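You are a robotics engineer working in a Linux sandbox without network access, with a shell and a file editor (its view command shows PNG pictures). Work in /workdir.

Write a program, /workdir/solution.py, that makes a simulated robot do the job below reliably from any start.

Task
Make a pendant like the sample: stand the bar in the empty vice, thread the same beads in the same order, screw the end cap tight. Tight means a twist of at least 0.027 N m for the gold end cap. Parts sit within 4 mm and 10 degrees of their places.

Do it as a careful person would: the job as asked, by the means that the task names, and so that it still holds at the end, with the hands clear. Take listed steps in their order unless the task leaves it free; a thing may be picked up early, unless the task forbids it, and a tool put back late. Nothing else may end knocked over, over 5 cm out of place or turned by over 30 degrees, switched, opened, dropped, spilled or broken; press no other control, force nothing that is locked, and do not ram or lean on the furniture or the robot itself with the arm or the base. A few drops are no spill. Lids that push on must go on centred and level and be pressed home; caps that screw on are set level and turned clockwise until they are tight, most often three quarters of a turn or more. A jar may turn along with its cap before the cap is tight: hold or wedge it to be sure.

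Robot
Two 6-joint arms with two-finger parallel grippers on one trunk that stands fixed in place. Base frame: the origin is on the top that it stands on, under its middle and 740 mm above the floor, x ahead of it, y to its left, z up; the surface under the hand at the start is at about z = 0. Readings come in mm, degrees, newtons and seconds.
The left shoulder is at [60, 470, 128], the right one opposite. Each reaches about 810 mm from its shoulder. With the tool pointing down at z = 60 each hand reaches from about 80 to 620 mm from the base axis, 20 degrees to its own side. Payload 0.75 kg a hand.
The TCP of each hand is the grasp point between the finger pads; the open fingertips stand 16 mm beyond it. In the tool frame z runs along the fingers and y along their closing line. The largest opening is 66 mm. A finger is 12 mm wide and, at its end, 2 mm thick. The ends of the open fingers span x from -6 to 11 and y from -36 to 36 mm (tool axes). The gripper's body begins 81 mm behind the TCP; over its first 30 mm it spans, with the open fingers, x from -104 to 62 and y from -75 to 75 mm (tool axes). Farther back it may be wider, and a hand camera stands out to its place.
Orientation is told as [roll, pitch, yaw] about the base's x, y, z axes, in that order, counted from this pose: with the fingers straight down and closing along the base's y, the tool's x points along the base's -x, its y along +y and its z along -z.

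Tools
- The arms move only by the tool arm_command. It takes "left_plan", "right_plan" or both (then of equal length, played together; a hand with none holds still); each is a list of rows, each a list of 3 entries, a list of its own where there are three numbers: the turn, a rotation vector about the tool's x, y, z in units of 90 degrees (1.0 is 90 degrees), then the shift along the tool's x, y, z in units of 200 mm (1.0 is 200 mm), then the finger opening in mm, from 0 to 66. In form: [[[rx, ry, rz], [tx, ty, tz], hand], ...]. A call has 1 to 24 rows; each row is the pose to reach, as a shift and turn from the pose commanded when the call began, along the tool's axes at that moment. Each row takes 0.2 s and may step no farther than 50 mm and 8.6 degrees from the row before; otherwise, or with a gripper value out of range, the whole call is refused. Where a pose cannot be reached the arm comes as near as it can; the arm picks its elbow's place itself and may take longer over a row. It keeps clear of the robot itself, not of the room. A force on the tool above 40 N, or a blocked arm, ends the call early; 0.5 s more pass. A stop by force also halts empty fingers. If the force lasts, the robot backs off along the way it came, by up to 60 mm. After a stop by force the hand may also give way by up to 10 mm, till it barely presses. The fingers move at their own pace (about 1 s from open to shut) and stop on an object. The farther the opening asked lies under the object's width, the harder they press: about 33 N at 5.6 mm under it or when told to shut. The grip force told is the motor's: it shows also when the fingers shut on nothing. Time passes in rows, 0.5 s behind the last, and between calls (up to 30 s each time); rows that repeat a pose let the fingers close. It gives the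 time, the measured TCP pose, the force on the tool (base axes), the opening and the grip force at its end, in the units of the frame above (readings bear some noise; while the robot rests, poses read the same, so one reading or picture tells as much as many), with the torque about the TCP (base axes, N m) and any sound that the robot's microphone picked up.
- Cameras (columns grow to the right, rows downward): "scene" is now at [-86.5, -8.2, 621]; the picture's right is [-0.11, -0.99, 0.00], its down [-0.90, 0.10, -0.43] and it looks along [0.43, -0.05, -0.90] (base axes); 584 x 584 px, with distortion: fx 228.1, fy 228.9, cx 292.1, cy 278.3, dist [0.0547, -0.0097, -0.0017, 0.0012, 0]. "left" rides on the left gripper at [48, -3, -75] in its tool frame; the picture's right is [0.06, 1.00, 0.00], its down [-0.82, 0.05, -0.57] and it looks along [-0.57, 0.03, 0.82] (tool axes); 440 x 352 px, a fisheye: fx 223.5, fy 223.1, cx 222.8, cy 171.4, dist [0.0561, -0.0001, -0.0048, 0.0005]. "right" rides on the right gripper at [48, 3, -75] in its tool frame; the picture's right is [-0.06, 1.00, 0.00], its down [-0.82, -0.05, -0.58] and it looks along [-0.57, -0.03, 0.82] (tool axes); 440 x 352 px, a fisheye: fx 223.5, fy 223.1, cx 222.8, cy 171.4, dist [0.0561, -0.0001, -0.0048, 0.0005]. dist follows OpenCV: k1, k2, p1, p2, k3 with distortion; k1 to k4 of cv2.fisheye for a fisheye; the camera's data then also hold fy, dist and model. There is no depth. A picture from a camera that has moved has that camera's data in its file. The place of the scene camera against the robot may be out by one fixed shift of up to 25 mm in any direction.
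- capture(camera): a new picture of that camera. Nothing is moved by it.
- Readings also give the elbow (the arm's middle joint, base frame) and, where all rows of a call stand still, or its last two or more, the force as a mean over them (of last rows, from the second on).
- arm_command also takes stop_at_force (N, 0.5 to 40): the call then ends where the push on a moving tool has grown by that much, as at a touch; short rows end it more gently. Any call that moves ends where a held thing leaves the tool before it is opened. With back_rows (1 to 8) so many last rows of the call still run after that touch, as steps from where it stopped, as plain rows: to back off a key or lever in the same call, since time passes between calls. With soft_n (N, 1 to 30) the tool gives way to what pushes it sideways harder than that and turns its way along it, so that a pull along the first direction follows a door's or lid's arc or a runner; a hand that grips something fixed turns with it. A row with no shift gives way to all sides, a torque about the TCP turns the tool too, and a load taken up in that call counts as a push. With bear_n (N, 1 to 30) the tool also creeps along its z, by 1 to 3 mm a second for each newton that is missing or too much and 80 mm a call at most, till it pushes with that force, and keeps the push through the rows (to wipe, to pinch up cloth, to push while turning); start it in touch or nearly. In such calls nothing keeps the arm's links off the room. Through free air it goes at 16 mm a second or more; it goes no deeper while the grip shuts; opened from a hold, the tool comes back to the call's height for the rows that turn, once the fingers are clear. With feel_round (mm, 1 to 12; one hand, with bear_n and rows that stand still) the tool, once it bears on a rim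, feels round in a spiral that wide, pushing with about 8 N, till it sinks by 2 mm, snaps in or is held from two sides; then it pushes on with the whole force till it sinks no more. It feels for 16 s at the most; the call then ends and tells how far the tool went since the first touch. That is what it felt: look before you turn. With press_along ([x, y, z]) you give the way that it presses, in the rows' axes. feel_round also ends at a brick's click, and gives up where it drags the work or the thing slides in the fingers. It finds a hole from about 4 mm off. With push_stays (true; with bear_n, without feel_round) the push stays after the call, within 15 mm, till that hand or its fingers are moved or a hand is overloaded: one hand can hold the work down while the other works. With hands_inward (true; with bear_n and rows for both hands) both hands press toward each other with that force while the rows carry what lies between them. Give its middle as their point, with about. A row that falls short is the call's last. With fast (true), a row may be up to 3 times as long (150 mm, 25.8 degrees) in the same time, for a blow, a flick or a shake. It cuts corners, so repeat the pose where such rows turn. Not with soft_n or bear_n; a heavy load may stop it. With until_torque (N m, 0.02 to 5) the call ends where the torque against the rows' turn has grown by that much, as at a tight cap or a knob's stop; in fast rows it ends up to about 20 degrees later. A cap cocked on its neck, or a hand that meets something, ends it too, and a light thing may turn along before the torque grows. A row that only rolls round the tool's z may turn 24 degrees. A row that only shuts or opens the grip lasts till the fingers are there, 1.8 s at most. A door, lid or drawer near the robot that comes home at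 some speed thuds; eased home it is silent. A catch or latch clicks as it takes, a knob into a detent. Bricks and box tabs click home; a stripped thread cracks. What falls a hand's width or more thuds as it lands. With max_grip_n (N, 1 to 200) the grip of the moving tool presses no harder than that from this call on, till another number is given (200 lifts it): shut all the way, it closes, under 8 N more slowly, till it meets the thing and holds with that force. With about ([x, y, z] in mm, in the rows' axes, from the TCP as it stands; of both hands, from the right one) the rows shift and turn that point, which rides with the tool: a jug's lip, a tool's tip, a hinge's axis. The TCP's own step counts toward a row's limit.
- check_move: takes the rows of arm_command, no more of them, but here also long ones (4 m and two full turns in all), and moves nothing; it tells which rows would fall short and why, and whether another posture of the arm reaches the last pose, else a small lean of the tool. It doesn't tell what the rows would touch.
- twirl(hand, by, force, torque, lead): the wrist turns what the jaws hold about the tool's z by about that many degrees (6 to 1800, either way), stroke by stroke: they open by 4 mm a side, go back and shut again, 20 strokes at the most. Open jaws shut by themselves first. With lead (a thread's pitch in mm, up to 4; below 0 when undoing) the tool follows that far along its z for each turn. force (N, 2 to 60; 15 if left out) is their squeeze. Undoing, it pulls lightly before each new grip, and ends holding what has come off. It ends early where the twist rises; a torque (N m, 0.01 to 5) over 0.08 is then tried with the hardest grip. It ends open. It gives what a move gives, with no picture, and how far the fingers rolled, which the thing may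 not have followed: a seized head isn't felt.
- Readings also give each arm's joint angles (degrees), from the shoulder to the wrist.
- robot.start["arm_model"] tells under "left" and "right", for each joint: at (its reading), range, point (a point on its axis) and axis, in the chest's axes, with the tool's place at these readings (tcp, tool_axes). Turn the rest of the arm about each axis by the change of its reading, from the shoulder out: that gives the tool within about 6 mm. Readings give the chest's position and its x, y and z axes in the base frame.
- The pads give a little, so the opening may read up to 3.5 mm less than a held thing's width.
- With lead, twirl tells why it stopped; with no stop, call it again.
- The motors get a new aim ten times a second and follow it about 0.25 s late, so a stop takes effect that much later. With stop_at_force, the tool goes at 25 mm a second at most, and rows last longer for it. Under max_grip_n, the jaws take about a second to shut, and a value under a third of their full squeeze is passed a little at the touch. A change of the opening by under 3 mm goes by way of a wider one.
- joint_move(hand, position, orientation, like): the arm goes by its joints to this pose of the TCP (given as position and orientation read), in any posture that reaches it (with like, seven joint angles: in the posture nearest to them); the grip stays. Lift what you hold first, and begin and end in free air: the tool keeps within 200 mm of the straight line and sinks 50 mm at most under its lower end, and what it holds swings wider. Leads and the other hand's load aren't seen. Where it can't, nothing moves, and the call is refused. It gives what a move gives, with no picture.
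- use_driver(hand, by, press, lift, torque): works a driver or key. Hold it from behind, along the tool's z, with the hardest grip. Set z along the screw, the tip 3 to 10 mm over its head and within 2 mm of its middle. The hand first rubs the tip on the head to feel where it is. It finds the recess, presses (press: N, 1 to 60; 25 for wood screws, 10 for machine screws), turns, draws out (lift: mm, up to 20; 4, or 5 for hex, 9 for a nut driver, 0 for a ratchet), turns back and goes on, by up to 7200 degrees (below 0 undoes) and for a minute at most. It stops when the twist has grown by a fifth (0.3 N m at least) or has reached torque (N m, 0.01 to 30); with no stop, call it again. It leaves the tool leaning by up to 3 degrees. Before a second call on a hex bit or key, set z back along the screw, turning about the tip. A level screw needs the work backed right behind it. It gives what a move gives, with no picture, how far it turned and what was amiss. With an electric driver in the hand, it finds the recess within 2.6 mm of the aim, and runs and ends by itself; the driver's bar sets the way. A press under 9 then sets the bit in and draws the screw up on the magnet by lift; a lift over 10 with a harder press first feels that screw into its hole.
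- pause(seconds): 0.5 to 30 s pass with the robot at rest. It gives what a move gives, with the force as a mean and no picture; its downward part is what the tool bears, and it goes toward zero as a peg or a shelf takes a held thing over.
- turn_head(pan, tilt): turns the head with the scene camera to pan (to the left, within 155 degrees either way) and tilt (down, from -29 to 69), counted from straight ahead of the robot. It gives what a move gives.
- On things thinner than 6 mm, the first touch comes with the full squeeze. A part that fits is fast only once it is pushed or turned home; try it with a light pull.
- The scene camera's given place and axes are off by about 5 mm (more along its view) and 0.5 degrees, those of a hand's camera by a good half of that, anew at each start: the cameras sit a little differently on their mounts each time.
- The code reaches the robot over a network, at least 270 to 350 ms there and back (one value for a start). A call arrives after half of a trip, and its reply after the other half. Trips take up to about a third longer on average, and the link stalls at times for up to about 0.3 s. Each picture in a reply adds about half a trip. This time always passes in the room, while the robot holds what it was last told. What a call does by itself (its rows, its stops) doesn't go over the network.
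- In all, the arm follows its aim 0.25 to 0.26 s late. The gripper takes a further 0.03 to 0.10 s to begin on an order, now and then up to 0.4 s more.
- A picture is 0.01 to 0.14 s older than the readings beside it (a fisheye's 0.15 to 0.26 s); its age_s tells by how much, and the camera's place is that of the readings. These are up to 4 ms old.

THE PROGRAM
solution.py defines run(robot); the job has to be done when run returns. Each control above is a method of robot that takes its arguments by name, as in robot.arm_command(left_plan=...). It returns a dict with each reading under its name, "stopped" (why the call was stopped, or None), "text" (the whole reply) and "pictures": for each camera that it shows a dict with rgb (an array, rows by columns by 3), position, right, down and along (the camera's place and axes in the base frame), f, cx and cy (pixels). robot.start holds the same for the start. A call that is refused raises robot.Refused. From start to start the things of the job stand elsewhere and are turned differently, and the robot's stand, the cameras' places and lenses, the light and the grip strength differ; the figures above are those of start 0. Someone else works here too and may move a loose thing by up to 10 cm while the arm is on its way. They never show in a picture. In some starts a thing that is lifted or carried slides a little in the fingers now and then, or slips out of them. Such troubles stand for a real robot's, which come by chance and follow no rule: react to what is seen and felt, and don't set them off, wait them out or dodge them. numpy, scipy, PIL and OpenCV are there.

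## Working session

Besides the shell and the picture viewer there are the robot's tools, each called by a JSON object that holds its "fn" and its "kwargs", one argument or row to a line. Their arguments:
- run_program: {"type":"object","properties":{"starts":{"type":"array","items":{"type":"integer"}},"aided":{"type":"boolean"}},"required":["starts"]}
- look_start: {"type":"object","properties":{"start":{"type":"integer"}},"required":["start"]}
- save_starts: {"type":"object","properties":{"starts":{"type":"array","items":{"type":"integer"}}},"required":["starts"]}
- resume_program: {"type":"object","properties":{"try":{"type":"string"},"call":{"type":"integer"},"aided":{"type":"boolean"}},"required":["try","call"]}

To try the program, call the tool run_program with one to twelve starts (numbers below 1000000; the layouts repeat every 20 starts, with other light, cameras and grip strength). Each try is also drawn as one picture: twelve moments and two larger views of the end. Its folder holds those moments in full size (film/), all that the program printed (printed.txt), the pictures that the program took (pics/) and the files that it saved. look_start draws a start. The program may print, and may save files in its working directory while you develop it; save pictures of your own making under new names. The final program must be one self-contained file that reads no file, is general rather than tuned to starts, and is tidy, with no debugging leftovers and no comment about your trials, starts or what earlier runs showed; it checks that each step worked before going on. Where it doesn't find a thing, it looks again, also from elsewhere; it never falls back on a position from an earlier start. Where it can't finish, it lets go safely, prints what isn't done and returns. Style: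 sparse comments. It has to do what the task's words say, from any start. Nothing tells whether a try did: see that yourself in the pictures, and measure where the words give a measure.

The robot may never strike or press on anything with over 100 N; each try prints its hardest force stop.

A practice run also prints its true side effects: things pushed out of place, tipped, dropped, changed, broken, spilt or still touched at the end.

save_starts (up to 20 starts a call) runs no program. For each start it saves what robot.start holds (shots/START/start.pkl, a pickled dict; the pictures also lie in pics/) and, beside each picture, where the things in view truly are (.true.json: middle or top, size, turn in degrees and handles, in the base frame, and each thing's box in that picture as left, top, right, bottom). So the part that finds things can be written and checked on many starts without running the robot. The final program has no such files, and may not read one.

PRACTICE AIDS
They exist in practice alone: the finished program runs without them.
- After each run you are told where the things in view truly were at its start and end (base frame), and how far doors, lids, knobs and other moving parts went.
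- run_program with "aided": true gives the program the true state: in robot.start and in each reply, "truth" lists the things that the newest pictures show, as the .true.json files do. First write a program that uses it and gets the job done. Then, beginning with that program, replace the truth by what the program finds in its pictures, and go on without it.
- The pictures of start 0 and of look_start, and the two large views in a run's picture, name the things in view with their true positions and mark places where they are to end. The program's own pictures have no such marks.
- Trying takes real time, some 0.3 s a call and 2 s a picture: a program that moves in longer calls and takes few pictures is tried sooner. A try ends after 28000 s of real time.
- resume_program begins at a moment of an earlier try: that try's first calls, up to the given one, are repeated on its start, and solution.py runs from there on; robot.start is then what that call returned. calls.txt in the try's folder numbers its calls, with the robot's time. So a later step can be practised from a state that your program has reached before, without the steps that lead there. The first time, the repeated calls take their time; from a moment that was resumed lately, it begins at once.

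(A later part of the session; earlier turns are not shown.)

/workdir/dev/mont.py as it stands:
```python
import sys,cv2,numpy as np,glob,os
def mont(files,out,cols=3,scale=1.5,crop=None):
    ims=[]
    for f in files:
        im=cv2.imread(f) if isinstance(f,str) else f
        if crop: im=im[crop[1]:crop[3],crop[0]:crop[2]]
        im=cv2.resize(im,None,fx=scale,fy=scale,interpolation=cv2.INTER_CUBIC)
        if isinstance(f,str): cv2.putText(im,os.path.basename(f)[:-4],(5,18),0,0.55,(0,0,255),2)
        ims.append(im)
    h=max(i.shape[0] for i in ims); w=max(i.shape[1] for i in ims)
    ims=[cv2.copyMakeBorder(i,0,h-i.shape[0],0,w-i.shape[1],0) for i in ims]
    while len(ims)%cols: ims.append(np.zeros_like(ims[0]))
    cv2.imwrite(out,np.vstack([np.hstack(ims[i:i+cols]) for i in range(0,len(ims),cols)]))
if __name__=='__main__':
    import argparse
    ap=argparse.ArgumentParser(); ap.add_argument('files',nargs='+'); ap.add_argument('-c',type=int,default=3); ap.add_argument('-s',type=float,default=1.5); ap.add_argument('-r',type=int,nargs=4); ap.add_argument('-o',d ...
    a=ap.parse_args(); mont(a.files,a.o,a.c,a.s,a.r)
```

```bash
cd /workdir; ls; ls src; wc -l src/*.py; ls runs | tail -20
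```

```text
__pycache__
dev
out.txt
pics
runs
shots
solution.py
src
start0
tmp
a_core.py
b_arm.py
c_see.py
d_survey.py
e_vice.py
f_plan.py
g_job.py
   205 src/a_core.py
   277 src/b_arm.py
   241 src/c_see.py
   326 src/d_survey.py
   203 src/e_vice.py
   105 src/f_plan.py
   929 src/g_job.py
  2286 total
043_start1016
043_start1017
043_start1018
043_start1019
044_start1017
044_start1018
045_start1017
045_start116
045_start71
045_start97
046_start1017
046_start200
046_start201
046_start202
046_start203
046_start204
046_start205
046_start206
046_start217
046_start218
```

```bash
cd /workdir; grep -n "off_rod" -n src/*.py; cat runs/046_start201/out.txt | sed -n 1,60p
```

```text
src/g_job.py:703:            if self.off_rod(load) > 4:
src/g_job.py:712:    def off_rod(self, load):
parts [('silver', 247), ('purple', 223), ('pink', 212), ('green', 199), ('teal', 199), ('silver', 165), ('orange', 148), ('blue', 124), ('gold', 84)] vice [ 178.06 -182.65   23.31   91.33    0.      0.  ]
sample 2.29 [ 0.8 -1.4  0. ]
sample 2.17 [0.2 1.8 0. ]
The sample, from the vice up: silver, teal, purple, orange, blue, silver
vice 17 [ 178.19 -182.36   23.16   91.06   -0.      0.  ] [ 178 -182   12] y-89 t0
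bar plan right 90 lean 20
  grip stand_bar/take_bar 1.6 32.7
vice 20 [ 178.37 -182.38   23.02   91.45   -0.      0.01] [ 178 -182   12] y-89 t0
  seen 22 [14.61 -0.45 42.08] swivel 23 twist 4 1.5 yaw 87 [ 189 -192   82] y91 t16 [ 178.4 -182.4   23.    91.5]
  peck 78 -7.5 [ 2.7 -8.3  1.9] 3.5>1.8 1.0>-1.3 -2.5>-1.8 -3.7>-1.7 -4.9>-1.9
  seen 24 [14.48 -0.3  39.99] swivel 18 twist -4 1.7 yaw 100 [ 187 -191   82] y100 t18 [ 177.9 -182.3   22.7   91.5]
  peck 99 0 [7.4 0.7 3.8] 8.0>7.6 3.5>3.1 1.1>-0.2 -1.4>-1.1 -2.6>-3.8
    push [7.3 0.8 4.1]
    push [9.1 0.8 5.9]
    push [8.6 0.8 8.4]
    push [ 8.7  0.8 11.7]
    push [ 8.7  0.5 12.4]
  slide -1.0 [ 177 -181   53] y92 t2
stations {'right': (0, 75)}
  rod 28 [ 0.8 -0.3 73. ] 0.89 [ 178 -182   54] y92 t0
examine 30 r (-75, 0, 0, 28.0) silver False [ 87.3 -60.8   5.5] 50 -0.02 [155  43  16] y0 t0
examine 32 r (75, 0, 0, 28.0) silver True [154.  43.  16.] up 1.42 [155  43  16] y0 t0
  grip thread/fetch/pick 9.6 33.3
  peck 36 [-0.5  0.3] IN  7.8 rod [ 0.8 -0.2 72.5] 0.9 load [ 0.7  0.  13.5] | 75.5>73.6 71.4>69.9 66.9>64.7
  off_rod 37 4.8 [-3.5  0.2 13.5]
Trying again: the silver bead is beside the rod
  down silver [382.  -3.   4.] -1
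  threaded False -0.06 [-0.6  1.4  0. ] [378  -5   4] y-7 t0 [ 27 -99   4] y83 t0
examine 43 r (60, 0, 0, 28.0) silver True [377.1  -5.3   4. ] up 1.44 [378  -5   4] y-7 t0
  grip thread/fetch/pick 9.3 32.8
  peck 47 [ 1.6 -0.8] out -1.3 rod [ 0.1 -0.1 73. ] 0.8 load [ 2.  -0.1 10.6] | -20.5>-24.0 76.0>75.2 72.5>74.8 71.8>74.6 71.5>74.6 71.5>74.3
  peck 50 [-0.2  0.2] IN  5.6 rod [ 0.5 -0.3 73. ] 0.9 load [ 1.  -0.2 12.5] | 83.0>82.0 76.0>76.2 73.1>71.8 68.7>67.4
  off_rod 51 4.2 [-3.1  0.4 12.5]
Trying again: the silver bead is beside the rod
  down silver [383.  -2.   4.] -1
  threaded False -0.21 [0.  1.1 0. ] [379  -4   4] y-12 t0 [ 27 -99   4] y83 t0
examine 57 r (30, 0, 0, 28.0) silver True [378.7  -4.5   4. ] up 1.47 [379  -4   4] y-12 t0
  grip thread/fetch/pick 9.6 32.5
  peck 61 [-0.1  0.3] IN  7.1 rod [-0.4 -0.4 73. ] 0.7 load [ 4.8  0.2 15.1] | 76.0>75.4 72.3>72.1 69.1>70.2 67.1>65.9
  off_rod 62 1.8 [ 6.1 -0.2 15.1]
  threaded True 1.13 [0.6 0.4 0. ] [ 178 -181   34] y33 t0 [ 27 -99   4] y83 t0
examine 68 r (60, 0, 0, 28.0) teal True [345.7  41.3   5.5] up 3.32 [345  41   6] y-32 t0
  grip thread/fetch/pick 13.3 32.8
  peck 72 [ 2.3 -0.7] out -1.5 rod [ 0.7 -0.2 73. ] 0.8 load [ 3.1 -0.3  9.2] | 76.0>76.1 73.4>74.5 71.4>74.3 71.3>74.5
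  peck 75 [-0.9  0.7] IN  5.3 rod [ 0.5 -0.4 73.5] 0.8 load [ 1.9 -0.4 11.3] | 83.0>82.2 76.5>77.1 73.7>71.7 68.6>68.2
  off_rod 76 0.7 [ 1.8  0.  11.3]
  threaded True 1.32 [ 0.4 -0.2  0. ] [ 178 -182   44] y-17 t0
examine 82 r (75, 0, 0, 28.0) purple True [149.7   0.2  17.5] up 3.02 [149   0  18] y143 t0
  grip thread/fetch/pick 12.4 33.1
  peck 86 [-0.3  0.8] IN  4.6 rod [ 0.9 -0.3 73. ] 0.9 load [ 3.4 -0.4 11.5] | 76.0>76.4 73.4>73.1 70.1>68.4
  off_rod 87 1.1 [ 3.4 -0.4 11.5]
  threaded True 2.06 [ 0.6 -0.5  0. ] [ 178 -182   55] y142 t0
examine 93 r (0, 0, 0, 28.0) orange True [318.1 -23.3   5.5] up 2.55 [319 -23   6] y-175 t0
  grip thread/fetch/pick 13.3 33.0
  peck 97 [-1.   1.2] IN  6.4 rod [ 0.8 -0.2 73. ] 0.5 load [ 2.6 -0.3 10.5] | 76.0>74.4 71.8>70.0 67.0>66.6
  off_rod 98 0.5 [ 2.5 -0.2 10.5]
  threaded True 1.79 [1.1 0.1 0. ] [ 179 -182   66] y-99 t0
examine 104 r (45, 0, 0, 28.0) blue True [434.9 -98.3   5.5] up 3.72 [435 -98   6] y-151 t0
  grip thread/fetch/pick 12.4 33.4
  peck 108 [-1.8  0.4] IN  8.0 rod [ 1.  -0.3 73. ] 0.5 load [ 5.  -0.3 12.9] | 76.0>75.9 72.8>71.0 67.9>68.9 65.9>65.0
```

```bash
cd /workdir; sed -n 480,929p src/g_job.py
```

```text
        arm.move(*above, step=9, hold=0)
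        self.refit_vice(views, (3, 1.5, 1.2))
        return views

    def top_bead(self, views, stack):
        """The last bead of a stack as the pictures place it, and how well it fits there."""
        kind = stack[-1]
        height = stack_top(stack) - shape_of(kind)[1] / 2
        gaps = np.arange(-1, 6.0) if kind == "gold" else (0.0,)
        middle, fit = find_part(views, kind, self.rod_foot() + UP * height, 7 * height / BAR, heights=gaps)
        return Part(kind, middle), fit

    def find_tip(self, views):
        """The rod's tip, and how well the rod's outline fits there."""
        foot, free = self.rod_foot(), BAR - stack_top(self.stack)
        expected, spread = foot + UP * BAR, 4.0
        if self.stack:
            along = self.top_bead(views, self.stack)[0].middle - foot
            expected, spread = foot + along * BAR / along[2], BAR / along[2]

        def score(tips):
            return (np.mean([rod_score(view, foot, tips, free - 3) for view in views], axis=0)
                    - 0.1 * norm((tips - expected) / [spread, spread, 1.5]) ** 2)

        return climb(score, expected, 1.7 * spread + 0.4, 0.4, np.arange(-1.5, 1.6, 0.5))

    # small parts

    def plan_grasp(self, part):
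        """How to take a part: if it can be, upright with an arm that reaches the rod.

        A lying part is taken from over its top end, so that leaning the other way stands it up;
        where there is no room for that, it is laid down elsewhere first.
        """
        points, options = obstacles(self.site, part), []
        if part.middle[2] < BOARD_Z:
            points = np.r_[points, self.site.board.top_near(part.middle)]
        if part.stands():
            ways = [(abs(lean), yaw, lean) for lean in (0, 12, -12, 24, -24) for yaw in YAWS]
        else:
            yaws = heading(part.axis) + YAWS
            ways = [(3 * (33 - abs(lean)) + abs(wrap(turn, 180)), yaw, lean) for lean in (37, 31, 25, -21, -27, -33)
                    for turn, yaw in zip(YAWS, yaws) if abs(wrap(turn, 180)) <= 30
                    and (part.kind != "gold" or part.axis @ flat_dir(yaw) * lean < 0)]
            ways += [(70 + abs(lean) + abs(wrap(turn, 90)), yaw, lean) for lean in (0, 15, -15) for turn, yaw in zip(YAWS, yaws)]
        openings = PART_OPENING, 2 * shape_of(part.kind)[0] + 7
        for arm, (cost, yaw, lean), shift, opening in product(self.arms, ways, (0, 2.5, -2.5, 5, -5), openings):
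            grasp = Grasp(arm, part, yaw, lean, shift, opening)
            cost += self.stations[arm][0] if arm in self.stations and grasp.fit_to_thread() else 70 + 4 * abs(shift)
            cost += 60 * sum(map(grasp.resembles, self.tried)) + 25 * (opening < PART_OPENING)
            cost += 60 * max(0.0, 2 - grasp.bite()) ** 2
            options.append((cost + awkwardness(arm, [grasp.pose()], opening, points), grasp))
        return cheapest(options, f"take the {part.kind} part")

    def examine(self, grasp):
        """Look at a part from close by and bring its place and its axis up to date. False if it is not there."""
        part = grasp.part
        views = [self.look_at(grasp.arm, part.middle, np.array(local), PART_OPENING, [grasp.yaw], grasp.lean, [part])
                 for local in ([40.0, 0, 55], [3.0, 0, 40])]
        levels = [level for level in (0.0, BOARD_Z) if self.site.board.beyond(part.middle) * (1 if level else -1) < 8]

        def best_place(axis):
            guesses = [at_height(part.middle, level + resting_height(part.kind, axis)) for level in levels]
            return max((find_part(views, part.kind, guess, 7, axis, loose=True) for guess in guesses), key=lambda fit: fit[1])

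        axes = [UP] + [flat_dir(turn) for turn in range(0, 360 if part.kind == "gold" else 180, 10)]
        middles, fits = zip(*map(best_place, axes))
        part.evidence += np.array(fits)
        best = part.evidence.argmax()
        part.axis = axes[best]
        part.middle, fit = find_part(views[1:], part.kind, middles[best], 2.5, part.axis, loose=True)
        return fit > 0.55 and has_colour(views, part)

    def pick(self, grasp):
        arm, part, pose = grasp.arm, grasp.part, grasp.pose()
        self.go(arm, raised(pose, 16), grasp.opening, beside=[part], hold=0)
        arm.move(*pose, step=4)
        tips = pose[0] + pose[1] @ TIPS
        if arm.point(TIPS)[2] > tips[2] + 1.5:
            arm.swing(TIPS, tips[2])
        if arm.point(TIPS)[2] > tips[2] + 5:
            return False
        arm.steer(at_height(tips, arm.point(TIPS)[2]), TIPS, 0.9)
        arm.grip(0, max_grip_n=FULL_GRIP)
        self.load = Load(arm, part.kind, part.middle, grasp.axes(), arm.pose)
        arm.move(*raised(arm.pose, 20), step=5)
        return self.load.held()

    def set_down(self, load):
        """Put a load down in a free place: a part standing, where it can be taken upright for threading."""
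        site, arm = self.site, load.arm
        points, options = obstacles(site), []
        lean = np.clip(lean_of(load.axes.T), -31, 37)
        height = resting_height(load.kind, tool_axes(0, lean) @ load.axes[:, 2])
        if load.kind == "bar":
            lean, height = 45, ROD_RADIUS
        for spot in grid(180, 20) + [260, 0, 0]:
            floor = site.board.level(spot)
            spot[2] = floor + height - 0.7
            room = min(norm(points[:, :2] - spot[:2]).min(), abs(site.board.beyond(spot)) + 5, norm(spot[:2] - site.vice[:2]) - 30)
            if room > 20 and any(worker.can_reach(*pose_with(TIPS, spot, tool_axes(heading(spot - worker.shoulder))), 35)
                                 for worker in self.stations or self.arms):
                for turn in range(-135, 136, 45):
                    pose = over(pose_with(load.point, spot, tool_axes(heading(spot - arm.shoulder) + turn, lean)), floor)
                    options.append((awkwardness(arm, [pose], PART_OPENING, points) + max(0, 45 - room), (pose, floor)))
        pose, floor = cheapest(options, f"set the {load.kind} part down")
        self.go(arm, raised(pose, 15), hold=0)
        load.check()
        arm.move(*pose, step=3)
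        self.release(PART_OPENING)
        site.parts.insert(0, Part(load.kind, at_height(load.where(), floor + resting_height(load.kind, UP)), SURE))
        arm.move(*raised(arm.pose, 20), step=5, hold=0)

    def signs(self):
        """Lists of what may be parts: those known, those about where a part was lost, those all over the table."""
        yield list(self.site.parts)
        for place in self.lost_at[::-1][:2]:
            yield self.site.note_parts(self.look_about(self.nearer_arm(place), place))
        yield self.site.note_parts(self.look_all_over())

    def locate(self, kind):
        """A part of this kind. A faint sign of one counts only if a closer look bears it out."""
        for signs in self.signs():
            for sign in [part for part in signs if part.kind == kind][:5]:
                if sign.strength >= SURE:
                    return sign
                views = self.look_about(self.nearer_arm(sign.middle), sign.middle, 80)
                self.site.forget(sign)
                for part in self.site.note_parts(views):
                    if part.kind == kind and part.strength > LIKELY:
                        part.strength = SURE
                        return part
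        raise Trouble(f"no {kind} part is to be found")

    def look_all_over(self):
        views = []
        for arm in self.arms:
            for pose in SURVEY:
                self.go(arm, mirrored(arm, *pose), OPEN)
                views.append(arm.look())
        return views

    def fetch(self, kind):
        """Get a part of this kind, upright, into a hand that reaches the rod."""
        site = self.site
        for _ in range(10):
            part = self.locate(kind)
            grasp, axis = self.plan_grasp(part), part.axis
            there = self.examine(grasp)
            as_planned = (axis @ part.axis if kind == "gold" else abs(axis @ part.axis)) > 0.92
            if there and not as_planned:
                continue
            site.forget(part)
            self.tried.append(grasp)
            if not (there and self.pick(grasp)):
                self.release(PART_OPENING)
                self.lost_at.append(part.middle)
            elif grasp.arm in self.stations and grasp.fit_to_thread():
                return self.load
            else:
                self.set_down(self.load)
        raise Trouble(f"the {kind} part cannot be picked up")

    def see_load(self, load, views):
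        """Bring the held part's place in the fingers up to date, and see that it has not swivelled."""
        def fit(swivel):
            axis = rot_y(swivel) @ load.axes[:, 2]

            def score(points):
                return np.mean([part_score(view, load.kind, view.tool[0] + points @ view.tool[1].T, view.tool[1] @ axis,
                                           loose=True) for view in views], axis=0) - 0.1 * points[:, 1] ** 2

            point, sureness = climb(score, load.point * [1, 0, 1], 4, 0.4)
            return sureness - 0.45 / len(views) ** 0.5 * bool(swivel), swivel, point

        _, swivel, load.point = max(map(fit, (0, 15, -15, 30, -30)))
        if swivel:
            load.axes = rot_y(swivel) @ load.axes
            raise Mishap(f"the {load.kind} part sits askew in the fingers")

    def enter(self, load):
        """Get the rod's tip into the hole of the held part, by light pecks, looking anew before each.

        A miss tells where not to aim and, by the height at which it comes, how deep the part sits in the fingers.
        """
        arm = load.arm
        self.visit_vice(arm)
        R = self.stations[arm][1]
        axes, level = R @ load.axes, rot_z(yaw_of(R))
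        foot = -UP * shape_of(load.kind)[1] / 2
        knack = self.knacks[arm]
        knack.loosen()
        for _ in range(16):
            views = self.rod_views(arm)
            load.check()
            self.see_load(load, views)
            tip = self.find_tip(views)[0]
            hole, target = load.point + load.axes @ foot, tip + level[:, :2] @ knack.best()
            arm.move(*load.pose(target + UP * 14, axes, foot), step=7, hold=0)
            arm.move(*load.pose(target + UP * 7, axes, foot), step=3)
            arm.steer(target, hole, 0.35)
            arm.swing(hole, tip[2] + 3)
            arm.steer(target, hole, 0.35)
            arm.ease_down(hole, tip[2] + 1.5)
            offset = (level.T @ (arm.point(hole) - tip))[:2]
            arm.ease_down(hole, tip[2] - 4.5)
            depth = tip[2] - arm.point(hole)[2]
            went_in = self.cap_has_caught(load) if load.kind == "gold" else depth > 4.5
            knack.learn(offset, went_in)
            if went_in:
                return axes
            if abs(depth - RESTING) > 1.5:
                load.point[2] -= np.clip(depth - RESTING, -4, 4)
            arm.swing(hole, tip[2] + 10)
        raise Mishap(f"the {load.kind} part does not go onto the rod")

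    def thread(self, kind):
        if not (self.in_doubt and self.is_threaded(kind)):
            self.in_doubt = True
            load = self.fetch(kind)
            arm, axes = load.arm, self.enter(load)
            seat = self.rod_foot() + UP * (stack_top(self.stack) + shape_of(kind)[1] / 2)
            arm.move(*load.pose(seat + UP * 2, axes), step=4)
            if self.off_rod(load) > 4:
                raise Mishap(f"the {kind} bead is beside the rod")
            self.release(PART_OPENING)
            self.rise(arm)
            if not self.is_threaded(kind):
                raise Mishap(f"the {kind} bead is not on the rod")
        self.stack.append(kind)
        self.in_doubt = False

    def off_rod(self, load):
        """How far the held part is seen to be from the vice's axis."""
        views = [load.arm.look()]
        self.see_load(load, views)
        self.refit_vice(views, (3, 1.5, 1.2))
        return norm((load.where() - self.site.vice[:3])[:2])

    def rise(self, arm):
        """Straight up, till the fingertips are well over the rod."""
        arm.move(*raised(arm.pose, max(5.0, self.rod_foot()[2] + BAR + 22 - arm.point(TIPS)[2])), step=8)
        arm.regain_aim()

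    def is_threaded(self, kind):
        arm = self.worker()
        self.visit_vice(arm)
        views = self.rod_views(arm)
        bead, fit = self.top_bead(views, self.stack + [kind])
        return fit > 0.35 and has_colour(views, bead)

    # the cap

    def cap_has_caught(self, load):
        """Lift the cap a little and sway it: if it has caught the thread, the beads go with it."""
        arm, pressed = load.arm, load.where()
        for height in (4.5, 6.5, 8.5):
            if load.where()[2] < pressed[2] + 2:
                arm.swing(load.point, pressed[2] + height)
        middle, (ahead, aside) = load.where(), rot_z(yaw_of(arm.pose[1])).T[:2]
        views, places = [], []
        for side in (-1, 1):
            arm.steer(middle + side * 2.5 * aside, load.point)
            views.append(arm.look())
            places.append(load.where())
        arm.steer(middle, load.point)
        turns = np.radians(np.arange(-80, 81, 10))[:, None]
        girth = DRUM[0] * (np.sin(turns) * aside - np.cos(turns) * ahead)
        patch = np.concatenate([middle + girth - UP * below for below in np.arange(20, 45.0)])
        if share_followed(views, patch, places[1] - places[0]) < 0.45 or max(map(self.off_beads, views, places)) > 3.5:
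            return False
        arm.swing(load.point, pressed[2])
        return True

    def off_beads(self, view, cap):
        """How far the cap is seen to be to the side of the line of the beads."""
        foot, kind = self.rod_foot(), self.stack[-2]
        share = (stack_top(self.stack[:-1]) - shape_of(kind)[1] / 2 + 2) / (cap - foot)[2]
        bead = find_part([view], kind, foot + (cap - foot) * share, 7)[0]
        return abs((foot + (bead - foot) / share - cap) @ view.tool[1][:, 1])

    def roll_range(self, arm):
        """The least and greatest reading of the last joint between which the hand can turn freely here."""
        points, ends = obstacles(self.site, "bar", "vice"), []
        for way in (-10, 10):
            q = arm.q.copy()
            while abs(q[5] + way) < ROLL_LIMIT - 10 and hand_gap(
                    arm.true_pose(q + np.eye(6)[5] * way), PART_OPENING, points) > 8:
                q[5] += way
            ends.append(q[5])
        return ends

    def vice_heading(self, view):
        """The heading of the vice, which a cap at the end of its thread takes along."""
        fits = [fit_edges([view], vice_edges, self.site.vice - np.eye(6)[3] * turn, np.array([3, 3, 0.3, 6, 0.05, 0.05]),
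                          (3, 1.5, 1.2)) for turn in (0, 8, 16)]
        vice, share = max(fits, key=lambda fit: fit[1])
        if share < 0.4:
            raise Mishap("the vice is not under the cap")
        self.site.vice = vice
        return vice[3]

    def grip_cap(self, arm, roll):
        """Take a new hold of the cap, with the last joint at `roll`, and bring the pendant upright."""
        upright = self.rod_foot() + UP * (stack_top(self.stack) + CAP[1] / 2 + 1)
        local = np.array([1.0, 0, TIP_Z - CAP[1] / 2 + 2])
        self.release(PART_OPENING)
        arm.roll(roll - arm.q[5])
        arm.regain_aim()
        arm.move(*pose_with(local, upright, tool_axes(yaw_of(arm.pose[1]))), step=3)
        arm.swing(local, upright[2])
        view = arm.look()
        cap, fit = find_cap(view, upright)
        if fit < 0.4:
            raise Mishap("the cap is not on the rod")
        self.vice_heading(view)
        ahead, upright = flat_dir(yaw_of(arm.pose[1])), at_height(self.site.vice, upright[2])
        arm.steer(upright + ahead * (ahead @ (cap - upright)), local)
        arm.grip(0, max_grip_n=CAP_GRIP)
        if arm.width < CAP[0]:
            raise Mishap("the fingers have missed the cap")
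        arm.steer(upright, local * [0, 0, 1])

    def turn_cap(self, arm, high):
        """One stroke, in short strides near the thread's end. True if it stops because the vice comes along."""
        start = self.site.vice[3]
        while arm.q[5] < high - STRIDE:
            before = arm.q[5]
            arm.roll(np.clip(THREAD - 100 - self.turned, STRIDE, high - before))
            self.turned += arm.q[5] - before
            if start - self.vice_heading(arm.look()) > 5:
                return True
        return False

    def tighten(self, arm):
        """Press the vice down so that it resists more, creep on and let go. Returns the twist over that of the idle hand."""
        roll = arm.q[5]
        arm.swing(TIPS, arm.point(TIPS)[2] - min(4, 8 * arm.give(TIPS)))
        twist = np.mean([arm.roll(CREEP) for _ in range(20)][4:])
        self.vice_heading(arm.look())
        self.release(PART_OPENING)
        arm.roll(roll - 4 - arm.q[5])
        return twist - np.mean([arm.roll(CREEP) for _ in range(28)][8:])

    def screw(self, arm):
        """Turn the cap till it is tight. Returns its twist."""
        low, high = self.roll_range(arm)
        while self.turned < 2 * THREAD:
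            self.grip_cap(arm, low)
            came_along = self.turn_cap(arm, high - 10)
            if came_along or self.turned > THREAD + 60:
                twist = self.tighten(arm)
                if twist > (TIGHT if came_along else 2 * TIGHT):
                    return twist
        raise Trouble("the cap does not come tight")

    def close(self):
        if not (self.in_doubt and self.is_threaded("gold")):
            self.in_doubt, self.turned = True, 0.0
            self.enter(self.fetch("gold"))
        twist = self.screw(self.busy)
        self.rise(self.busy)
        if not self.is_threaded("gold"):
            raise Mishap("the cap is not on the rod")
        return twist

    # the whole job

    def stand_bar(self):
        if not self.site.bar_in_vice:
            self.level_vice()
            self.set_bar(self.load or self.take_bar())
        self.plan_stations()
        for _ in range(3):
            if self.find_tip(self.rod_views(self.worker()))[1] > 0.27:
                return
            self.visit_vice(self.worker())
        raise Trouble("the bar does not stand in the vice")

    def get_clear(self):
        """Raise the hand; it is opened first unless it still has its load."""
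        arm = self.busy
        if not (self.load and self.load.held()):
            self.lost_at.append(arm.point(TIPS))
            self.release(np.clip(arm.width + 14, PART_OPENING, OPEN))
        self.rise(arm)

    def recover(self):
        self.get_clear()
        if self.load and self.load.kind != "bar":
            self.set_down(self.load)
        if self.site.bar_in_vice and self.site.vice_tilted():
            self.level_vice()
            self.plan_stations()

    def persist(self, step, *arguments):
        """Do a step, and set about it anew after a mishap."""
        for attempt in range(8):
            try:
                if attempt:
                    self.recover()
                return step(*arguments)
            except Mishap as mishap:
                print("Trying again:", mishap)
        raise Trouble("too much has gone wrong")

    def survey(self):
        for arm in self.arms:
            arm.regain_aim()
        for rise, turn in ((0, 0), (30, -25)):
            self.site.look_round([(place + UP * rise, yaw + turn, lean) for place, yaw, lean in SURVEY])
            if self.site.survey():
                self.busy = self.arms[1]
                return
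        raise Trouble("too few beads are in sight")

    def run(self):
        self.survey()
        self.order = self.persist(self.read_sample)
        print("The sample, from the vice up:", ", ".join(self.order))
        self.persist(self.stand_bar)
        for kind in self.order:
            self.persist(self.thread, kind)
        twist = self.persist(self.close)
        print(f"Done: the cap took a twist of {twist:.3f} N m.")
        self.done = True
        self.park(self.busy)

    def give_up(self, reason):
        """Say what is left to do, put down what is held and take the hand away."""
        beads = " ".join(self.order[len(self.stack):]) if self.order else "all"
        left = ["stand the bar in the vice"] * (not self.site.bar_in_vice)
        left += [f"thread the beads ({beads})"] * bool(beads) + ["screw the cap tight"] * (not self.done)
        print(f"Stopped: {reason}. Not done: {'; '.join(left) or 'park the hand'}.")
        try:
            if self.busy:
                self.get_clear()
                if self.load:
                    self.set_down(self.load)
                self.park(self.busy)
        except (Trouble, self.robot.Refused) as trouble:
            print(f"The hand is not parked: {trouble}.")


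def run(robot):
    job = Job(robot)
    try:
        job.run()
    except (Trouble, robot.Refused) as trouble:
        job.give_up(trouble)
```

```bash
cd /workdir; sed -n 1,480p src/g_job.py
```

```text
# ---------------------------------------------------------------- the job

PART_OPENING, BAR_OPENING = 28.0, 20.0
# How far above its foot the pads pinch the bar.
PIN, PINCH = 32.0, np.array([3.0, 0.0, 9.0])
# The tab goes in by one corner first: how far along the slot, at what tilt, and the places tried across it.
HOOK, HOOK_TILT = 4.5, 16.0
ACROSS = (0, 0.6, -0.6, 0, 1.2, -1.2, 0.3, -0.3, 1.8, -1.8, 0.9, -0.9, 2.4, -2.4, 0, 1.5, -1.5, 3, -3, 0.6, -0.6)
# Where the rod's tip is in the tool frame for the pictures that find it.
ROD_SIGHTS = np.array([[30.0, 22, -10], [26, 0, -2], [30, -22, -10]])
# How far the tip reaches into the rim of a hole that it misses.
RESTING = 0.6
# The twist that counts as tight (N m), the length of the cap's thread, and the steps in which its end is sought.
TIGHT, THREAD = 0.027, 1440.0
STRIDE, CREEP = 8.0, 0.5
CAP_GRIP, FULL_GRIP = 25.0, 200.0


def stack_top(stack):
    """Height of the threaded beads' top over the bar's foot."""
    return COLLAR + sum(shape_of(kind)[1] for kind in stack)


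class Knack:
    """A belief about the offset from what is seen at which a hole really meets the rod."""

    OFFSETS = grid(2.8, 0.2)[:, :2].reshape(29, 29, 2)

    def __init__(self):
        self.belief = np.exp(-norm(self.OFFSETS) ** 2 / 0.8)

    def loosen(self):
        self.belief = ndimage.gaussian_filter(self.belief / self.belief.sum(), (2.5, 1.5)) + 2e-5

    def best(self):
        chances = ndimage.gaussian_filter(self.belief, 2.5) * (norm(self.OFFSETS) < 2.7)
        return self.OFFSETS.reshape(-1, 2)[chances.argmax()]

    def learn(self, offset, went_in):
        chance = 0.02 + 0.7 * np.exp(-(norm(self.OFFSETS - offset) / 1.1) ** 3)
        self.belief *= chance if went_in else 1 - chance


class Grasp:
    """A way to take a part: the tool's yaw and lean, how far the pads are set forward of its middle, their opening."""

    def __init__(self, arm, part, yaw, lean, shift, opening):
        self.arm, self.part, self.yaw, self.lean, self.shift, self.opening = arm, part, yaw, lean, shift, opening

    def pose(self):
        """The tool's pose, the fingertips just clear of what the part rests on."""
        part = self.part
        local = np.array([0.5 if part.kind == "gold" and part.stands() else 2.5, 0, TIP_Z - shape_of(part.kind)[1] / 2 + 2])
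        pose = pose_with(local, part.middle + self.shift * flat_dir(self.yaw), tool_axes(self.yaw, self.lean))
        return over(pose, part.middle[2] - resting_height(part.kind, part.axis) + 2)

    def bite(self):
        """How deep the part's middle lies within the outline of the pads."""
        p, R = self.pose()
        return -beyond_pads((self.part.middle - p) @ R)

    def axes(self):
        """The part's axes, z being what is to point up when it is set down."""
        ahead = flat_dir(self.yaw)
        rights_it = abs(self.part.axis @ ahead) > 0.5 and abs(self.lean) > 20
        top = -np.sign(self.lean) * ahead if rights_it else UP
        return np.c_[np.cross(np.cross(UP, ahead), top), np.cross(UP, ahead), top]

    def fit_to_thread(self):
        return self.part.stands() and not self.lean and not self.shift

    def resembles(self, other):
        turned = max(abs(wrap(self.yaw - other.yaw)), abs(self.lean - other.lean))
        return norm(self.part.middle - other.part.middle) < 10 and turned < 25


class Load:
    """What a hand holds: a point of it and its axes, in the tool frame."""

    def __init__(self, arm, kind, point, axes, tool):
        p, R = tool
        self.arm, self.kind, self.point, self.axes = arm, kind, R.T @ (point - p), R.T @ axes
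        self.point[1] = 0

    def pose(self, point, axes, local=np.zeros(3)):
        """The tool's pose that brings the point `local` of the load to `point`, its axes to `axes`."""
        return pose_with(self.point + self.axes @ local, point, axes @ self.axes.T)

    def where(self, local=np.zeros(3)):
        return self.arm.point(self.point + self.axes @ local)

    def held(self):
        return (0.7 < self.arm.width < 5) if self.kind == "bar" else (5 < self.arm.width < 2 * shape_of(self.kind)[0] + 2)

    def check(self):
        if not self.held():
            raise Mishap(f"the {self.kind} part is not in the fingers")


class Bar(Load):
    """The bar in the hand, on its way into a vice. Its point is its foot; the tab faces the camera.

    Places are those of the tab's leading corner: along the slot, across it towards the camera, and the depth.
    """

    def __init__(self, arm, site, tool):
        axes = rot_z(site.holder[3])
        axes = axes if axes[:, 1] @ tool[1][:, 0] > 0 else axes @ rot_z(180)
        super().__init__(arm, "bar", site.holder[:3] - UP * SEAT, axes, tool)
        self.site, self.turn, self.lead = site, 0, 1

    @property
    def slot(self):
        return rot_z(self.site.vice[3] + self.turn)

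    @property
    def corner(self):
        return self.point + self.axes[:, 0] * self.lead * TAB

    def target(self, along, across, depth):
        return self.site.vice[:3] + self.slot @ [self.lead * along, across, -depth]

    def reached(self):
        return (self.arm.point(self.corner) - self.site.vice[:3]) @ self.slot * [self.lead, 1, -1]

    def hooked(self, along, across, depth, tilt=HOOK_TILT, rock=0.0):
        axes = self.slot @ rot_y(self.lead * tilt) @ from_rotvec([rock, 0, 0])
        return pose_with(self.corner, self.target(along, across, depth), axes @ self.axes.T)

    def choose_way(self, points):
        """Choose the side from which to face the slot, and the leading corner. Returns the cost."""
        options = []
        for self.turn in (0, 180):
            for self.lead in (1, -1):
                poses = self.hooked(HOOK, -8, -14), self.hooked(TAB, 0, SEAT, -3)
                options.append((awkwardness(self.arm, poses, BAR_OPENING, points), self.turn, self.lead))
        cost, self.turn, self.lead = min(options)
        return cost

    def see(self, views):
        """Follow the bar's shift, swivel and twist between the pads. How far it sticks out is left to the touch."""
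        def improve(shifts, swivels, twists):
            feet = self.point + shifts
            axes = (Rotation.from_euler("y", swivels[:, None], degrees=True).as_matrix() @ self.axes
                    @ Rotation.from_euler("z", twists[:, None], degrees=True).as_matrix())
            ups = axes[..., 2]
            pinch = feet[:, 0] + ups[:, 0] * (PINCH[2] - feet[:, 2]) / ups[:, 2] - PINCH[0]
            fit = -0.02 * ((pinch / 3.5) ** 4 + feet[:, 1] ** 2 + (swivels / 12) ** 2 + (twists / 10) ** 2)
            for view in views:
                p, R = view.tool
                fit += tab_score(view, p + feet @ R.T, R @ axes) / len(views)
                if not twists.any():
                    fit += end_score(view, p + feet @ R.T, ups @ R.T) / len(views)
            self.point, self.axes = feet[fit.argmax()], axes[fit.argmax()]
            return fit.max()

        level = np.array([np.cross(self.axes[:, 2], [0, 1, 0]), [0, 1, 0]])
        for reach, step in ((12, 0.45), (1.5, 0.15)):
            moves = grid((reach, 0.8), step, np.linspace(-1, 1, 17) * (5 + 2 * reach))
            fit = improve(moves[:, :2] @ level, np.degrees(moves[:, 0] / PIN), moves[:, 2])
            moves = grid((0, 2 * reach), 0.5)
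            improve(0 * moves, moves[:, 1], moves[:, 2])
        return fit

    def settle(self):
        """The corner rests on the vice: shift the bar along the line of sight till that is so."""
        sight = unit((self.point - self.arm.cam_pos) * [1, 0, 1])
        self.point = self.point + sight * self.reached()[2] / (self.arm.pose[1][2] @ sight)

    def slide(self, view):
        """How far the rod's end shows the bar to have slid up between the pads."""
        p, R = view.tool
        moves = grid((4, 0.8), (2, 0.4), np.arange(-4, 14, 0.5))
        fit = end_score(view, p + (self.point + moves @ self.axes[:, [1, 0, 2]].T) @ R.T, R @ self.axes[:, 2])
        return moves[(fit + 0.4 * np.exp(-moves[:, 2] ** 2 / 8)).argmax(), 2]

    def peck(self, across, deepest):
        """Set the corner down lightly. Returns its depth."""
        arm, target = self.arm, self.target(HOOK, across, 0)
        arm.move(*self.hooked(HOOK, across, -8), step=3)
        arm.steer(target, self.corner, 0.3)
        arm.swing(self.corner, target[2] + 3.5)
        arm.steer(target, self.corner, 0.3)
        arm.touch(self.corner, target[2], target[2] - deepest)
        return self.reached()[2]

    def lift(self):
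        depth = self.reached()[2]
        if depth > 5:
            self.arm.move(*raised(self.arm.pose, depth - 2), step=2)
        for height in (8, 11, 14):
            if self.reached()[2] > -5:
                self.arm.swing(self.corner, self.site.vice[2] + height)

    def push_home(self):
        """Slide the hooked corner to the slot's end, right the bar and push it down, rocking it if it jams.

        True if it is seated.
        """
        def glide(start, end, steps):
            self.arm.follow([self.hooked(*place) for place in np.linspace(start, end, steps + 1)[1:]])

        along, across, depth = *self.reached()[:2], 5.0
        glide((along, across, depth, HOOK_TILT), (TAB + 1, across, depth, HOOK_TILT), 5)
        over = np.clip(self.reached()[0] - TAB, 0, 1.5) + 1
        place = np.array([TAB + over, across, depth, -1, 0])
        glide((TAB + over - 0.5, across, depth, HOOK_TILT, 0), place, 10)
        while place[2] < SEAT + 1 and place[2] - self.reached()[2] < 5.5:
            glide(place, place + [0, 0, 2.8, 0, 0], 2)
            place[2] += 2.8
        for rock in (4, -4, -4, 4):
            if SEAT / 2 < self.reached()[2] < SEAT - 1.5:
                glide(place, place + [0, 0, 0, 0, rock], 3)
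                place[4] += rock
        return self.reached()[2] - max(0, self.slide(self.arm.look())) > SEAT - 4


class Job:
    def __init__(self, robot):
        self.robot = robot
        self.arms = [Arm(robot, side) for side in ("left", "right")]
        self.site = Site(self.arms)
        self.busy = None
        self.order, self.stack, self.done = [], [], False
        self.stations = {}
        self.knacks = {arm: Knack() for arm in self.arms}
        self.lost_at, self.tried = [], []
        self.load = None
        self.in_doubt = False
        self.turned = 0.0

    # getting about

    def go(self, arm, pose, opening=None, beside=(), hanging=0.0, hold=2):
        """Take the hand to a pose, the other hand out of the way."""
        if self.busy not in (None, arm):
            self.park(self.busy)
        self.busy = arm
        wide = max(arm.width, opening or 0)
        arm.follow(route(arm, pose, wide, obstacles(self.site, *beside), hanging), opening, hold=hold)

    def park(self, arm):
        self.go(arm, mirrored(arm, *PARK), hold=0)
        arm.regain_aim()
        self.busy = None

    def release(self, opening):
        self.load = None
        self.busy.grip(opening)

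    def nearer_arm(self, point):
        return min(self.arms, key=lambda arm: norm(arm.shoulder - point[:3]))

    def look_at(self, arm, point, local, opening=None, yaws=YAWS, lean=0.0, beside=(), hanging=0.0):
        """A picture with `point` at the tool's point `local`; where there is no room, from higher up or another side."""
        points, options = obstacles(self.site, *beside), []
        for extra, turns, leans in ((0, yaws, [lean]), (100, YAWS, (-20, 0, 20))):
            for yaw, slant, height in product(turns, leans, (0, 20, 45, 80, 120)):
                pose = arm.within_reach(*raised(pose_with(local, point, tool_axes(yaw, slant)), height))
                options.append((awkwardness(arm, [pose], opening or arm.width, points, 12.0) + height / 2 + extra, pose))
            if min(cost for cost, _ in options) < 120:
                break
        self.go(arm, cheapest(options, "look there"), opening, beside, hanging)
        return arm.look()

    # the sample

    def read_sample(self):
        """The sample's beads from its vice up, once two views from different sides agree on them."""
        site, arm, orders = self.site, self.nearer_arm(self.site.sample), []
        for _ in range(3):
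            yaws = YAWS
            for _ in range(4):
                view = self.look_at(arm, site.sample + UP * 86, np.array([-42.0, 0, 8]), OPEN, yaws, lean=25)
                yaws = [yaw for yaw in yaws if abs(wrap(yaw - yaw_of(arm.pose[1]))) > 40]
                if centre_on_sample(view, site.sample):
                    orders.append(read_order(stack_colours(view, site.sample + UP * (COLLAR - SEAT))))
                    if orders[-1] in orders[:-1]:
                        return orders[-1]
            views = self.look_about(arm, site.sample)
            site.sample = place_sample(views, find_sample(*mosaic(views)))
        raise Trouble("the sample is not to be found")

    # the vice

    def see_vice(self, arm, hanging=0.0, yaws=YAWS):
        """Bring the vice's place up to date from above it."""
        site = self.site
        for _ in range(3):
            height = BAR + 20 if site.bar_in_vice else 70 + hanging
            view = self.look_at(arm, site.vice[:3], np.array([30.0, 0, height]), yaws=yaws, hanging=hanging)
            if self.refit_vice([view], (5, 2.5, 1.2)):
                return view
            self.seek_vice()
        raise Trouble("the vice is not to be found")

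    def refit_vice(self, views, reaches):
        tilt = 2.0 if self.site.vice_tilted() else 0.05
        vice, share = fit_edges(views, vice_edges, self.site.vice, np.array([5, 5, 0.3, 5, tilt, tilt]), reaches)
        if share > 0.5:
            self.site.vice = vice
        return share > 0.5

    def seek_vice(self):
        site = self.site
        views = self.look_about(self.busy, site.vice[:3])
        site.vice = place_vice(views, site.board, find_vice(*mosaic(views), site.sample))[0]

    def look_about(self, arm, point, height=190.0):
        """Pictures from above of all that lies about the point."""
        views = []
        for turn in (0, 120, 240, 60):
            target = at_height(point + 0.24 * height * flat_dir(turn), BOARD_Z)
            yaws = heading(point - arm.shoulder) + np.array([0, 45, -45, 90, -90]) + 30 * (turn - 120) / 120
            views.append(self.look_at(arm, target, np.array([30.0, 0, height]), yaws=yaws))
        return views

    def flat_place(self, foot):
        """A place close by where the vice can stand flat on the table, with room about it."""
        site = self.site
        places = at_height(foot, 0) + grid(44, 2)
        shift = norm((places - foot)[:, :2])
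        points = obstacles(site, "vice", "bar")[::3]
        room, headroom = (norm(places[:, None, :2] - p[:, :2]).min(1) for p in (points, points[points[:, 2] > 130]))
        free = (site.board.beyond(places) > VICE_RADIUS + 5) & (room > VICE_RADIUS + 2) & (shift < 43)
        cost = shift + 1.5 * np.maximum(VICE_RADIUS + 20 - room, 0) + 4 * np.maximum(110 - headroom, 0)
        return cheapest(zip(cost[free], places[free]), "stand the vice flat")

    def level_vice(self):
        """Lift a vice that is propped on the board's edge off it, so that it stands flat."""
        site, grip = self.site, TIPS + [3.5, 0, 0]
        arms = [arm for arm in self.arms if not (self.load and self.load.arm is arm)]
        for _ in range(4):
            arm = min(arms, key=lambda arm: norm(arm.shoulder - site.vice[:3]))
            self.see_vice(arm)
            if not site.vice_tilted():
                return
            axes, points, options = vice_axes(site.vice), obstacles(site, "vice", "bar"), []
            end = at_height(self.flat_place(site.vice[:3] - axes @ UP * VICE_TOP), VICE_TOP - 9)
            clear = 25 + BAR * site.bar_in_vice
            for turn, lean in product((0, 90, 180, 270), (0, 15, -15, 30, -30)):
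                opening = VICE_BLOCK[1 if turn % 180 == 0 else 0] + 18
                poses = [pose_with(grip, site.vice[:3] + axes @ UP * height, axes @ tool_axes(turn, lean)) for height in (clear, -9)]
                poses.append(pose_with(grip, end, tool_axes(site.vice[3] + turn, lean)))
                options.append((awkwardness(arm, poses, opening, points, 15.0) + abs(lean), (*poses, opening)))
            above, grasp, flat, opening = cheapest(options, "take hold of the vice")
            self.go(arm, above, opening)
            arm.move(*grasp, step=6)
            arm.grip(0, max_grip_n=FULL_GRIP)
            arm.move(*raised(grasp, 4), step=2)
            arm.move(at_height(flat[0], grasp[0][2] + 4), flat[1], step=3)
            arm.move(*flat, step=2)
            arm.grip(opening)
            site.vice = np.r_[at_height(arm.point(grip), VICE_TOP), site.vice[3], 0, 0]
            arm.move(*raised(arm.pose, clear), step=8)
        raise Trouble("the vice does not stand flat")

    # the bar

    def plan_bar(self):
        """The arm and the tool's axes with which to take the bar, so that it can also be set in the vice."""
        site, options = self.site, []
        points = obstacles(site, "bar", "holder", "vice")
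        for arm in self.arms:
            for lean in (0, 10, 20, 28, 35):
                for turn in (90, 270):
                    R = tool_axes(site.holder[3] + turn, lean)
                    poses = [self.bar_grasp(site.holder, R, height) for height in (0, 20)]
                    cost = awkwardness(arm, poses, BAR_OPENING, points)
                    if cost < np.inf:
                        cost += Bar(arm, site, poses[0]).choose_way(points)
                    options.append((cost + (lean - 10) ** 2 / 4, (arm, R)))
        return cheapest(options, "bring the bar to the vice")

    @staticmethod
    def bar_grasp(slot, R, height=0.0):
        return pose_with(PINCH, slot[:3] + UP * (PIN - SEAT + height), R)

    def take_bar(self):
        site = self.site
        for _ in range(3):
            arm, R = self.plan_bar()
            self.go(arm, self.bar_grasp(site.holder, R, 80), BAR_OPENING)
            self.refit_holder(arm.look())
            arm.move(*self.bar_grasp(site.holder, R, 25), step=8, hold=2)
            self.refit_holder(arm.look())
            grasp = self.bar_grasp(site.holder, R)
            arm.move(*grasp, step=5)
            arm.steer(at_height(grasp[0] + R @ TIPS, arm.point(TIPS)[2]), TIPS, 1.0)
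            arm.grip(0, max_grip_n=FULL_GRIP)
            bar = Bar(arm, site, arm.pose)
            if bar.held():
                self.load = bar
                arm.move(*raised(arm.pose, 24), step=3, hold=2)
                return bar
            arm.grip(BAR_OPENING)
            arm.move(*raised(grasp, 80), step=8)
            site.place_holder(self.look_about(arm, site.holder[:3]))
        raise Trouble("the bar is not in its holder")

    def refit_holder(self, view):
        holder, share = fit_edges([view], holder_edges, self.site.holder, np.array([5, 5, 0.3, 3]), (4, 2, 1.2), blueness)
        if share > 0.5:
            self.site.holder = holder

    def sight_slot(self, bar):
        """Bring the vice and the held bar up to date from just before the slot. False if the vice is gone."""
        views = []
        for across in (-25, -13):
            self.go(bar.arm, bar.hooked(HOOK, across, -14), beside=["vice"])
            views.append(bar.arm.look())
        bar.check()
        bar.see(views)
        return self.refit_vice(views, (4, 2, 1.2))

    def set_bar(self, bar):
        """Feel for the slot with a corner of the tab, and let go once the bar is down in it."""
        site, arm, tries = self.site, bar.arm, list(ACROSS)
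        found = felt = False
        for _ in range(len(ACROSS)):
            if not found:
                self.see_vice(arm, hanging=25)
                bar.check()
                cheapest([(bar.choose_way(obstacles(site, "bar", "vice")), None)], "set the bar in the vice")
                self.go(arm, bar.hooked(HOOK, -25, -20), hanging=25, hold=0)
            found = self.sight_slot(bar)
            if not found:
                felt = False
                continue
            depth = bar.peck(tries.pop(0), 3.0) if felt else bar.peck(-7.5, 8.0)
            if not felt or depth < 1.8:
                bar.settle()
                felt = True
            elif abs(bar.reached()[1]) < 4.5 and bar.push_home():
                self.release(BAR_OPENING)
                site.bar_in_vice = True
                arm.move(*raised(arm.pose, 80), step=8)
                return
            else:
                felt = False
            bar.lift()
        raise Trouble("the bar does not go into the vice")

    def plan_stations(self):
        """For each arm that can work at the rod, what that costs and the tool's axes for it."""
        points = obstacles(self.site, "bar", "vice")
        tip = self.rod_foot() + UP * BAR
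        places = list(ROD_SIGHTS) + [TIPS + 14 * UP, TIPS - 62 * UP]
        best = {arm: min((awkwardness(arm, [pose_with(local, tip, tool_axes(yaw)) for local in places],
                                      PART_OPENING, points, 20.0), yaw) for yaw in YAWS) for arm in self.arms}
        least = cheapest([(cost, cost) for cost, _ in best.values()], "work at the vice")
        self.stations = {arm: (cost - least, tool_axes(yaw)) for arm, (cost, yaw) in best.items() if cost < least + 50}

    def visit_vice(self, arm):
        """Look at the vice before working at it: it may have been moved."""
        was = self.site.vice
        self.see_vice(arm, yaws=[yaw_of(self.stations[arm][1])])
        if norm(self.site.vice[:3] - was[:3]) > 12:
            self.plan_stations()
        if self.site.vice_tilted() or arm not in self.stations:
            raise Mishap("the vice has been moved")

    def worker(self):
        return self.busy if self.busy in self.stations else min(self.stations, key=lambda arm: self.stations[arm][0])

    def rod_foot(self):
        return self.site.vice[:3] - UP * SEAT

    def rod_views(self, arm):
        """Pictures from close beside the rod's tip."""
        tip, R = self.rod_foot() + UP * BAR, self.stations[arm][1]
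        above = pose_with(np.array([30.0, 0, TIP_Z + 14]), tip, R)
        self.go(arm, above, beside=["bar"], hold=0)
        views = []
        for local in ROD_SIGHTS:
            arm.move(*pose_with(local, tip, R), step=9, hold=2)
            views.append(arm.look())
        arm.move(*above, step=9, hold=0)
```

```bash
cd /workdir; cat dev/show.py | head -60; ls runs/046_start201 | head; ls runs/046_start201/* | head -30
```

```text
import sys,pickle,cv2,numpy as np,argparse
sys.path.insert(0,'/workdir/dev')
from mont import mont
ap=argparse.ArgumentParser(); ap.add_argument('run'); ap.add_argument('-t',nargs='*'); ap.add_argument('-a'); ap.add_argument('-c',type=int,default=4); ap.add_argument('-s',type=float,default=1); ap.add_argument('-r',type=int,nargs=4); ap.add_argument('-i',type=int,nargs=2)
a=ap.parse_args()
log=pickle.load(open(f'/workdir/runs/{a.run}/log.pkl','rb'))['log']
ims=[]
for k,e in enumerate(log):
    if a.t and not any(t in e[0] for t in a.t): continue
    if a.a and e[1]!=a.a: continue
    if a.i and not a.i[0]<=k<a.i[1]: continue
    im=np.ascontiguousarray(e[2][...,::-1])
    if a.r: im=im[a.r[1]:a.r[3],a.r[0]:a.r[2]]
    im=cv2.resize(im,None,fx=a.s,fy=a.s,interpolation=cv2.INTER_CUBIC)
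    cv2.putText(im,f'{k} {e[0]} {e[1][0]}',(4,16),0,.55,(0,0,255),2); ims.append(im)
mont(ims,'/workdir/tmp/m.png',a.c,1)
calls.txt
film
film.png
log.pkl
out.txt
pics
printed.txt
solution.py
runs/046_start201/calls.txt
runs/046_start201/film.png
runs/046_start201/log.pkl
runs/046_start201/out.txt
runs/046_start201/printed.txt
runs/046_start201/solution.py

runs/046_start201/film:
00_0s.png
01_47s.png
02_114s.png
03_168s.png
04_235s.png
05_340s.png
06_466s.png
07_638s.png
08_881s.png
09_1029s.png
10_1204s.png
11_1367s.png

runs/046_start201/pics:
000_left.json
000_left.png
000_right.json
000_right.png
000_scene.json
000_scene.png
007_left.json
007_left.png
```

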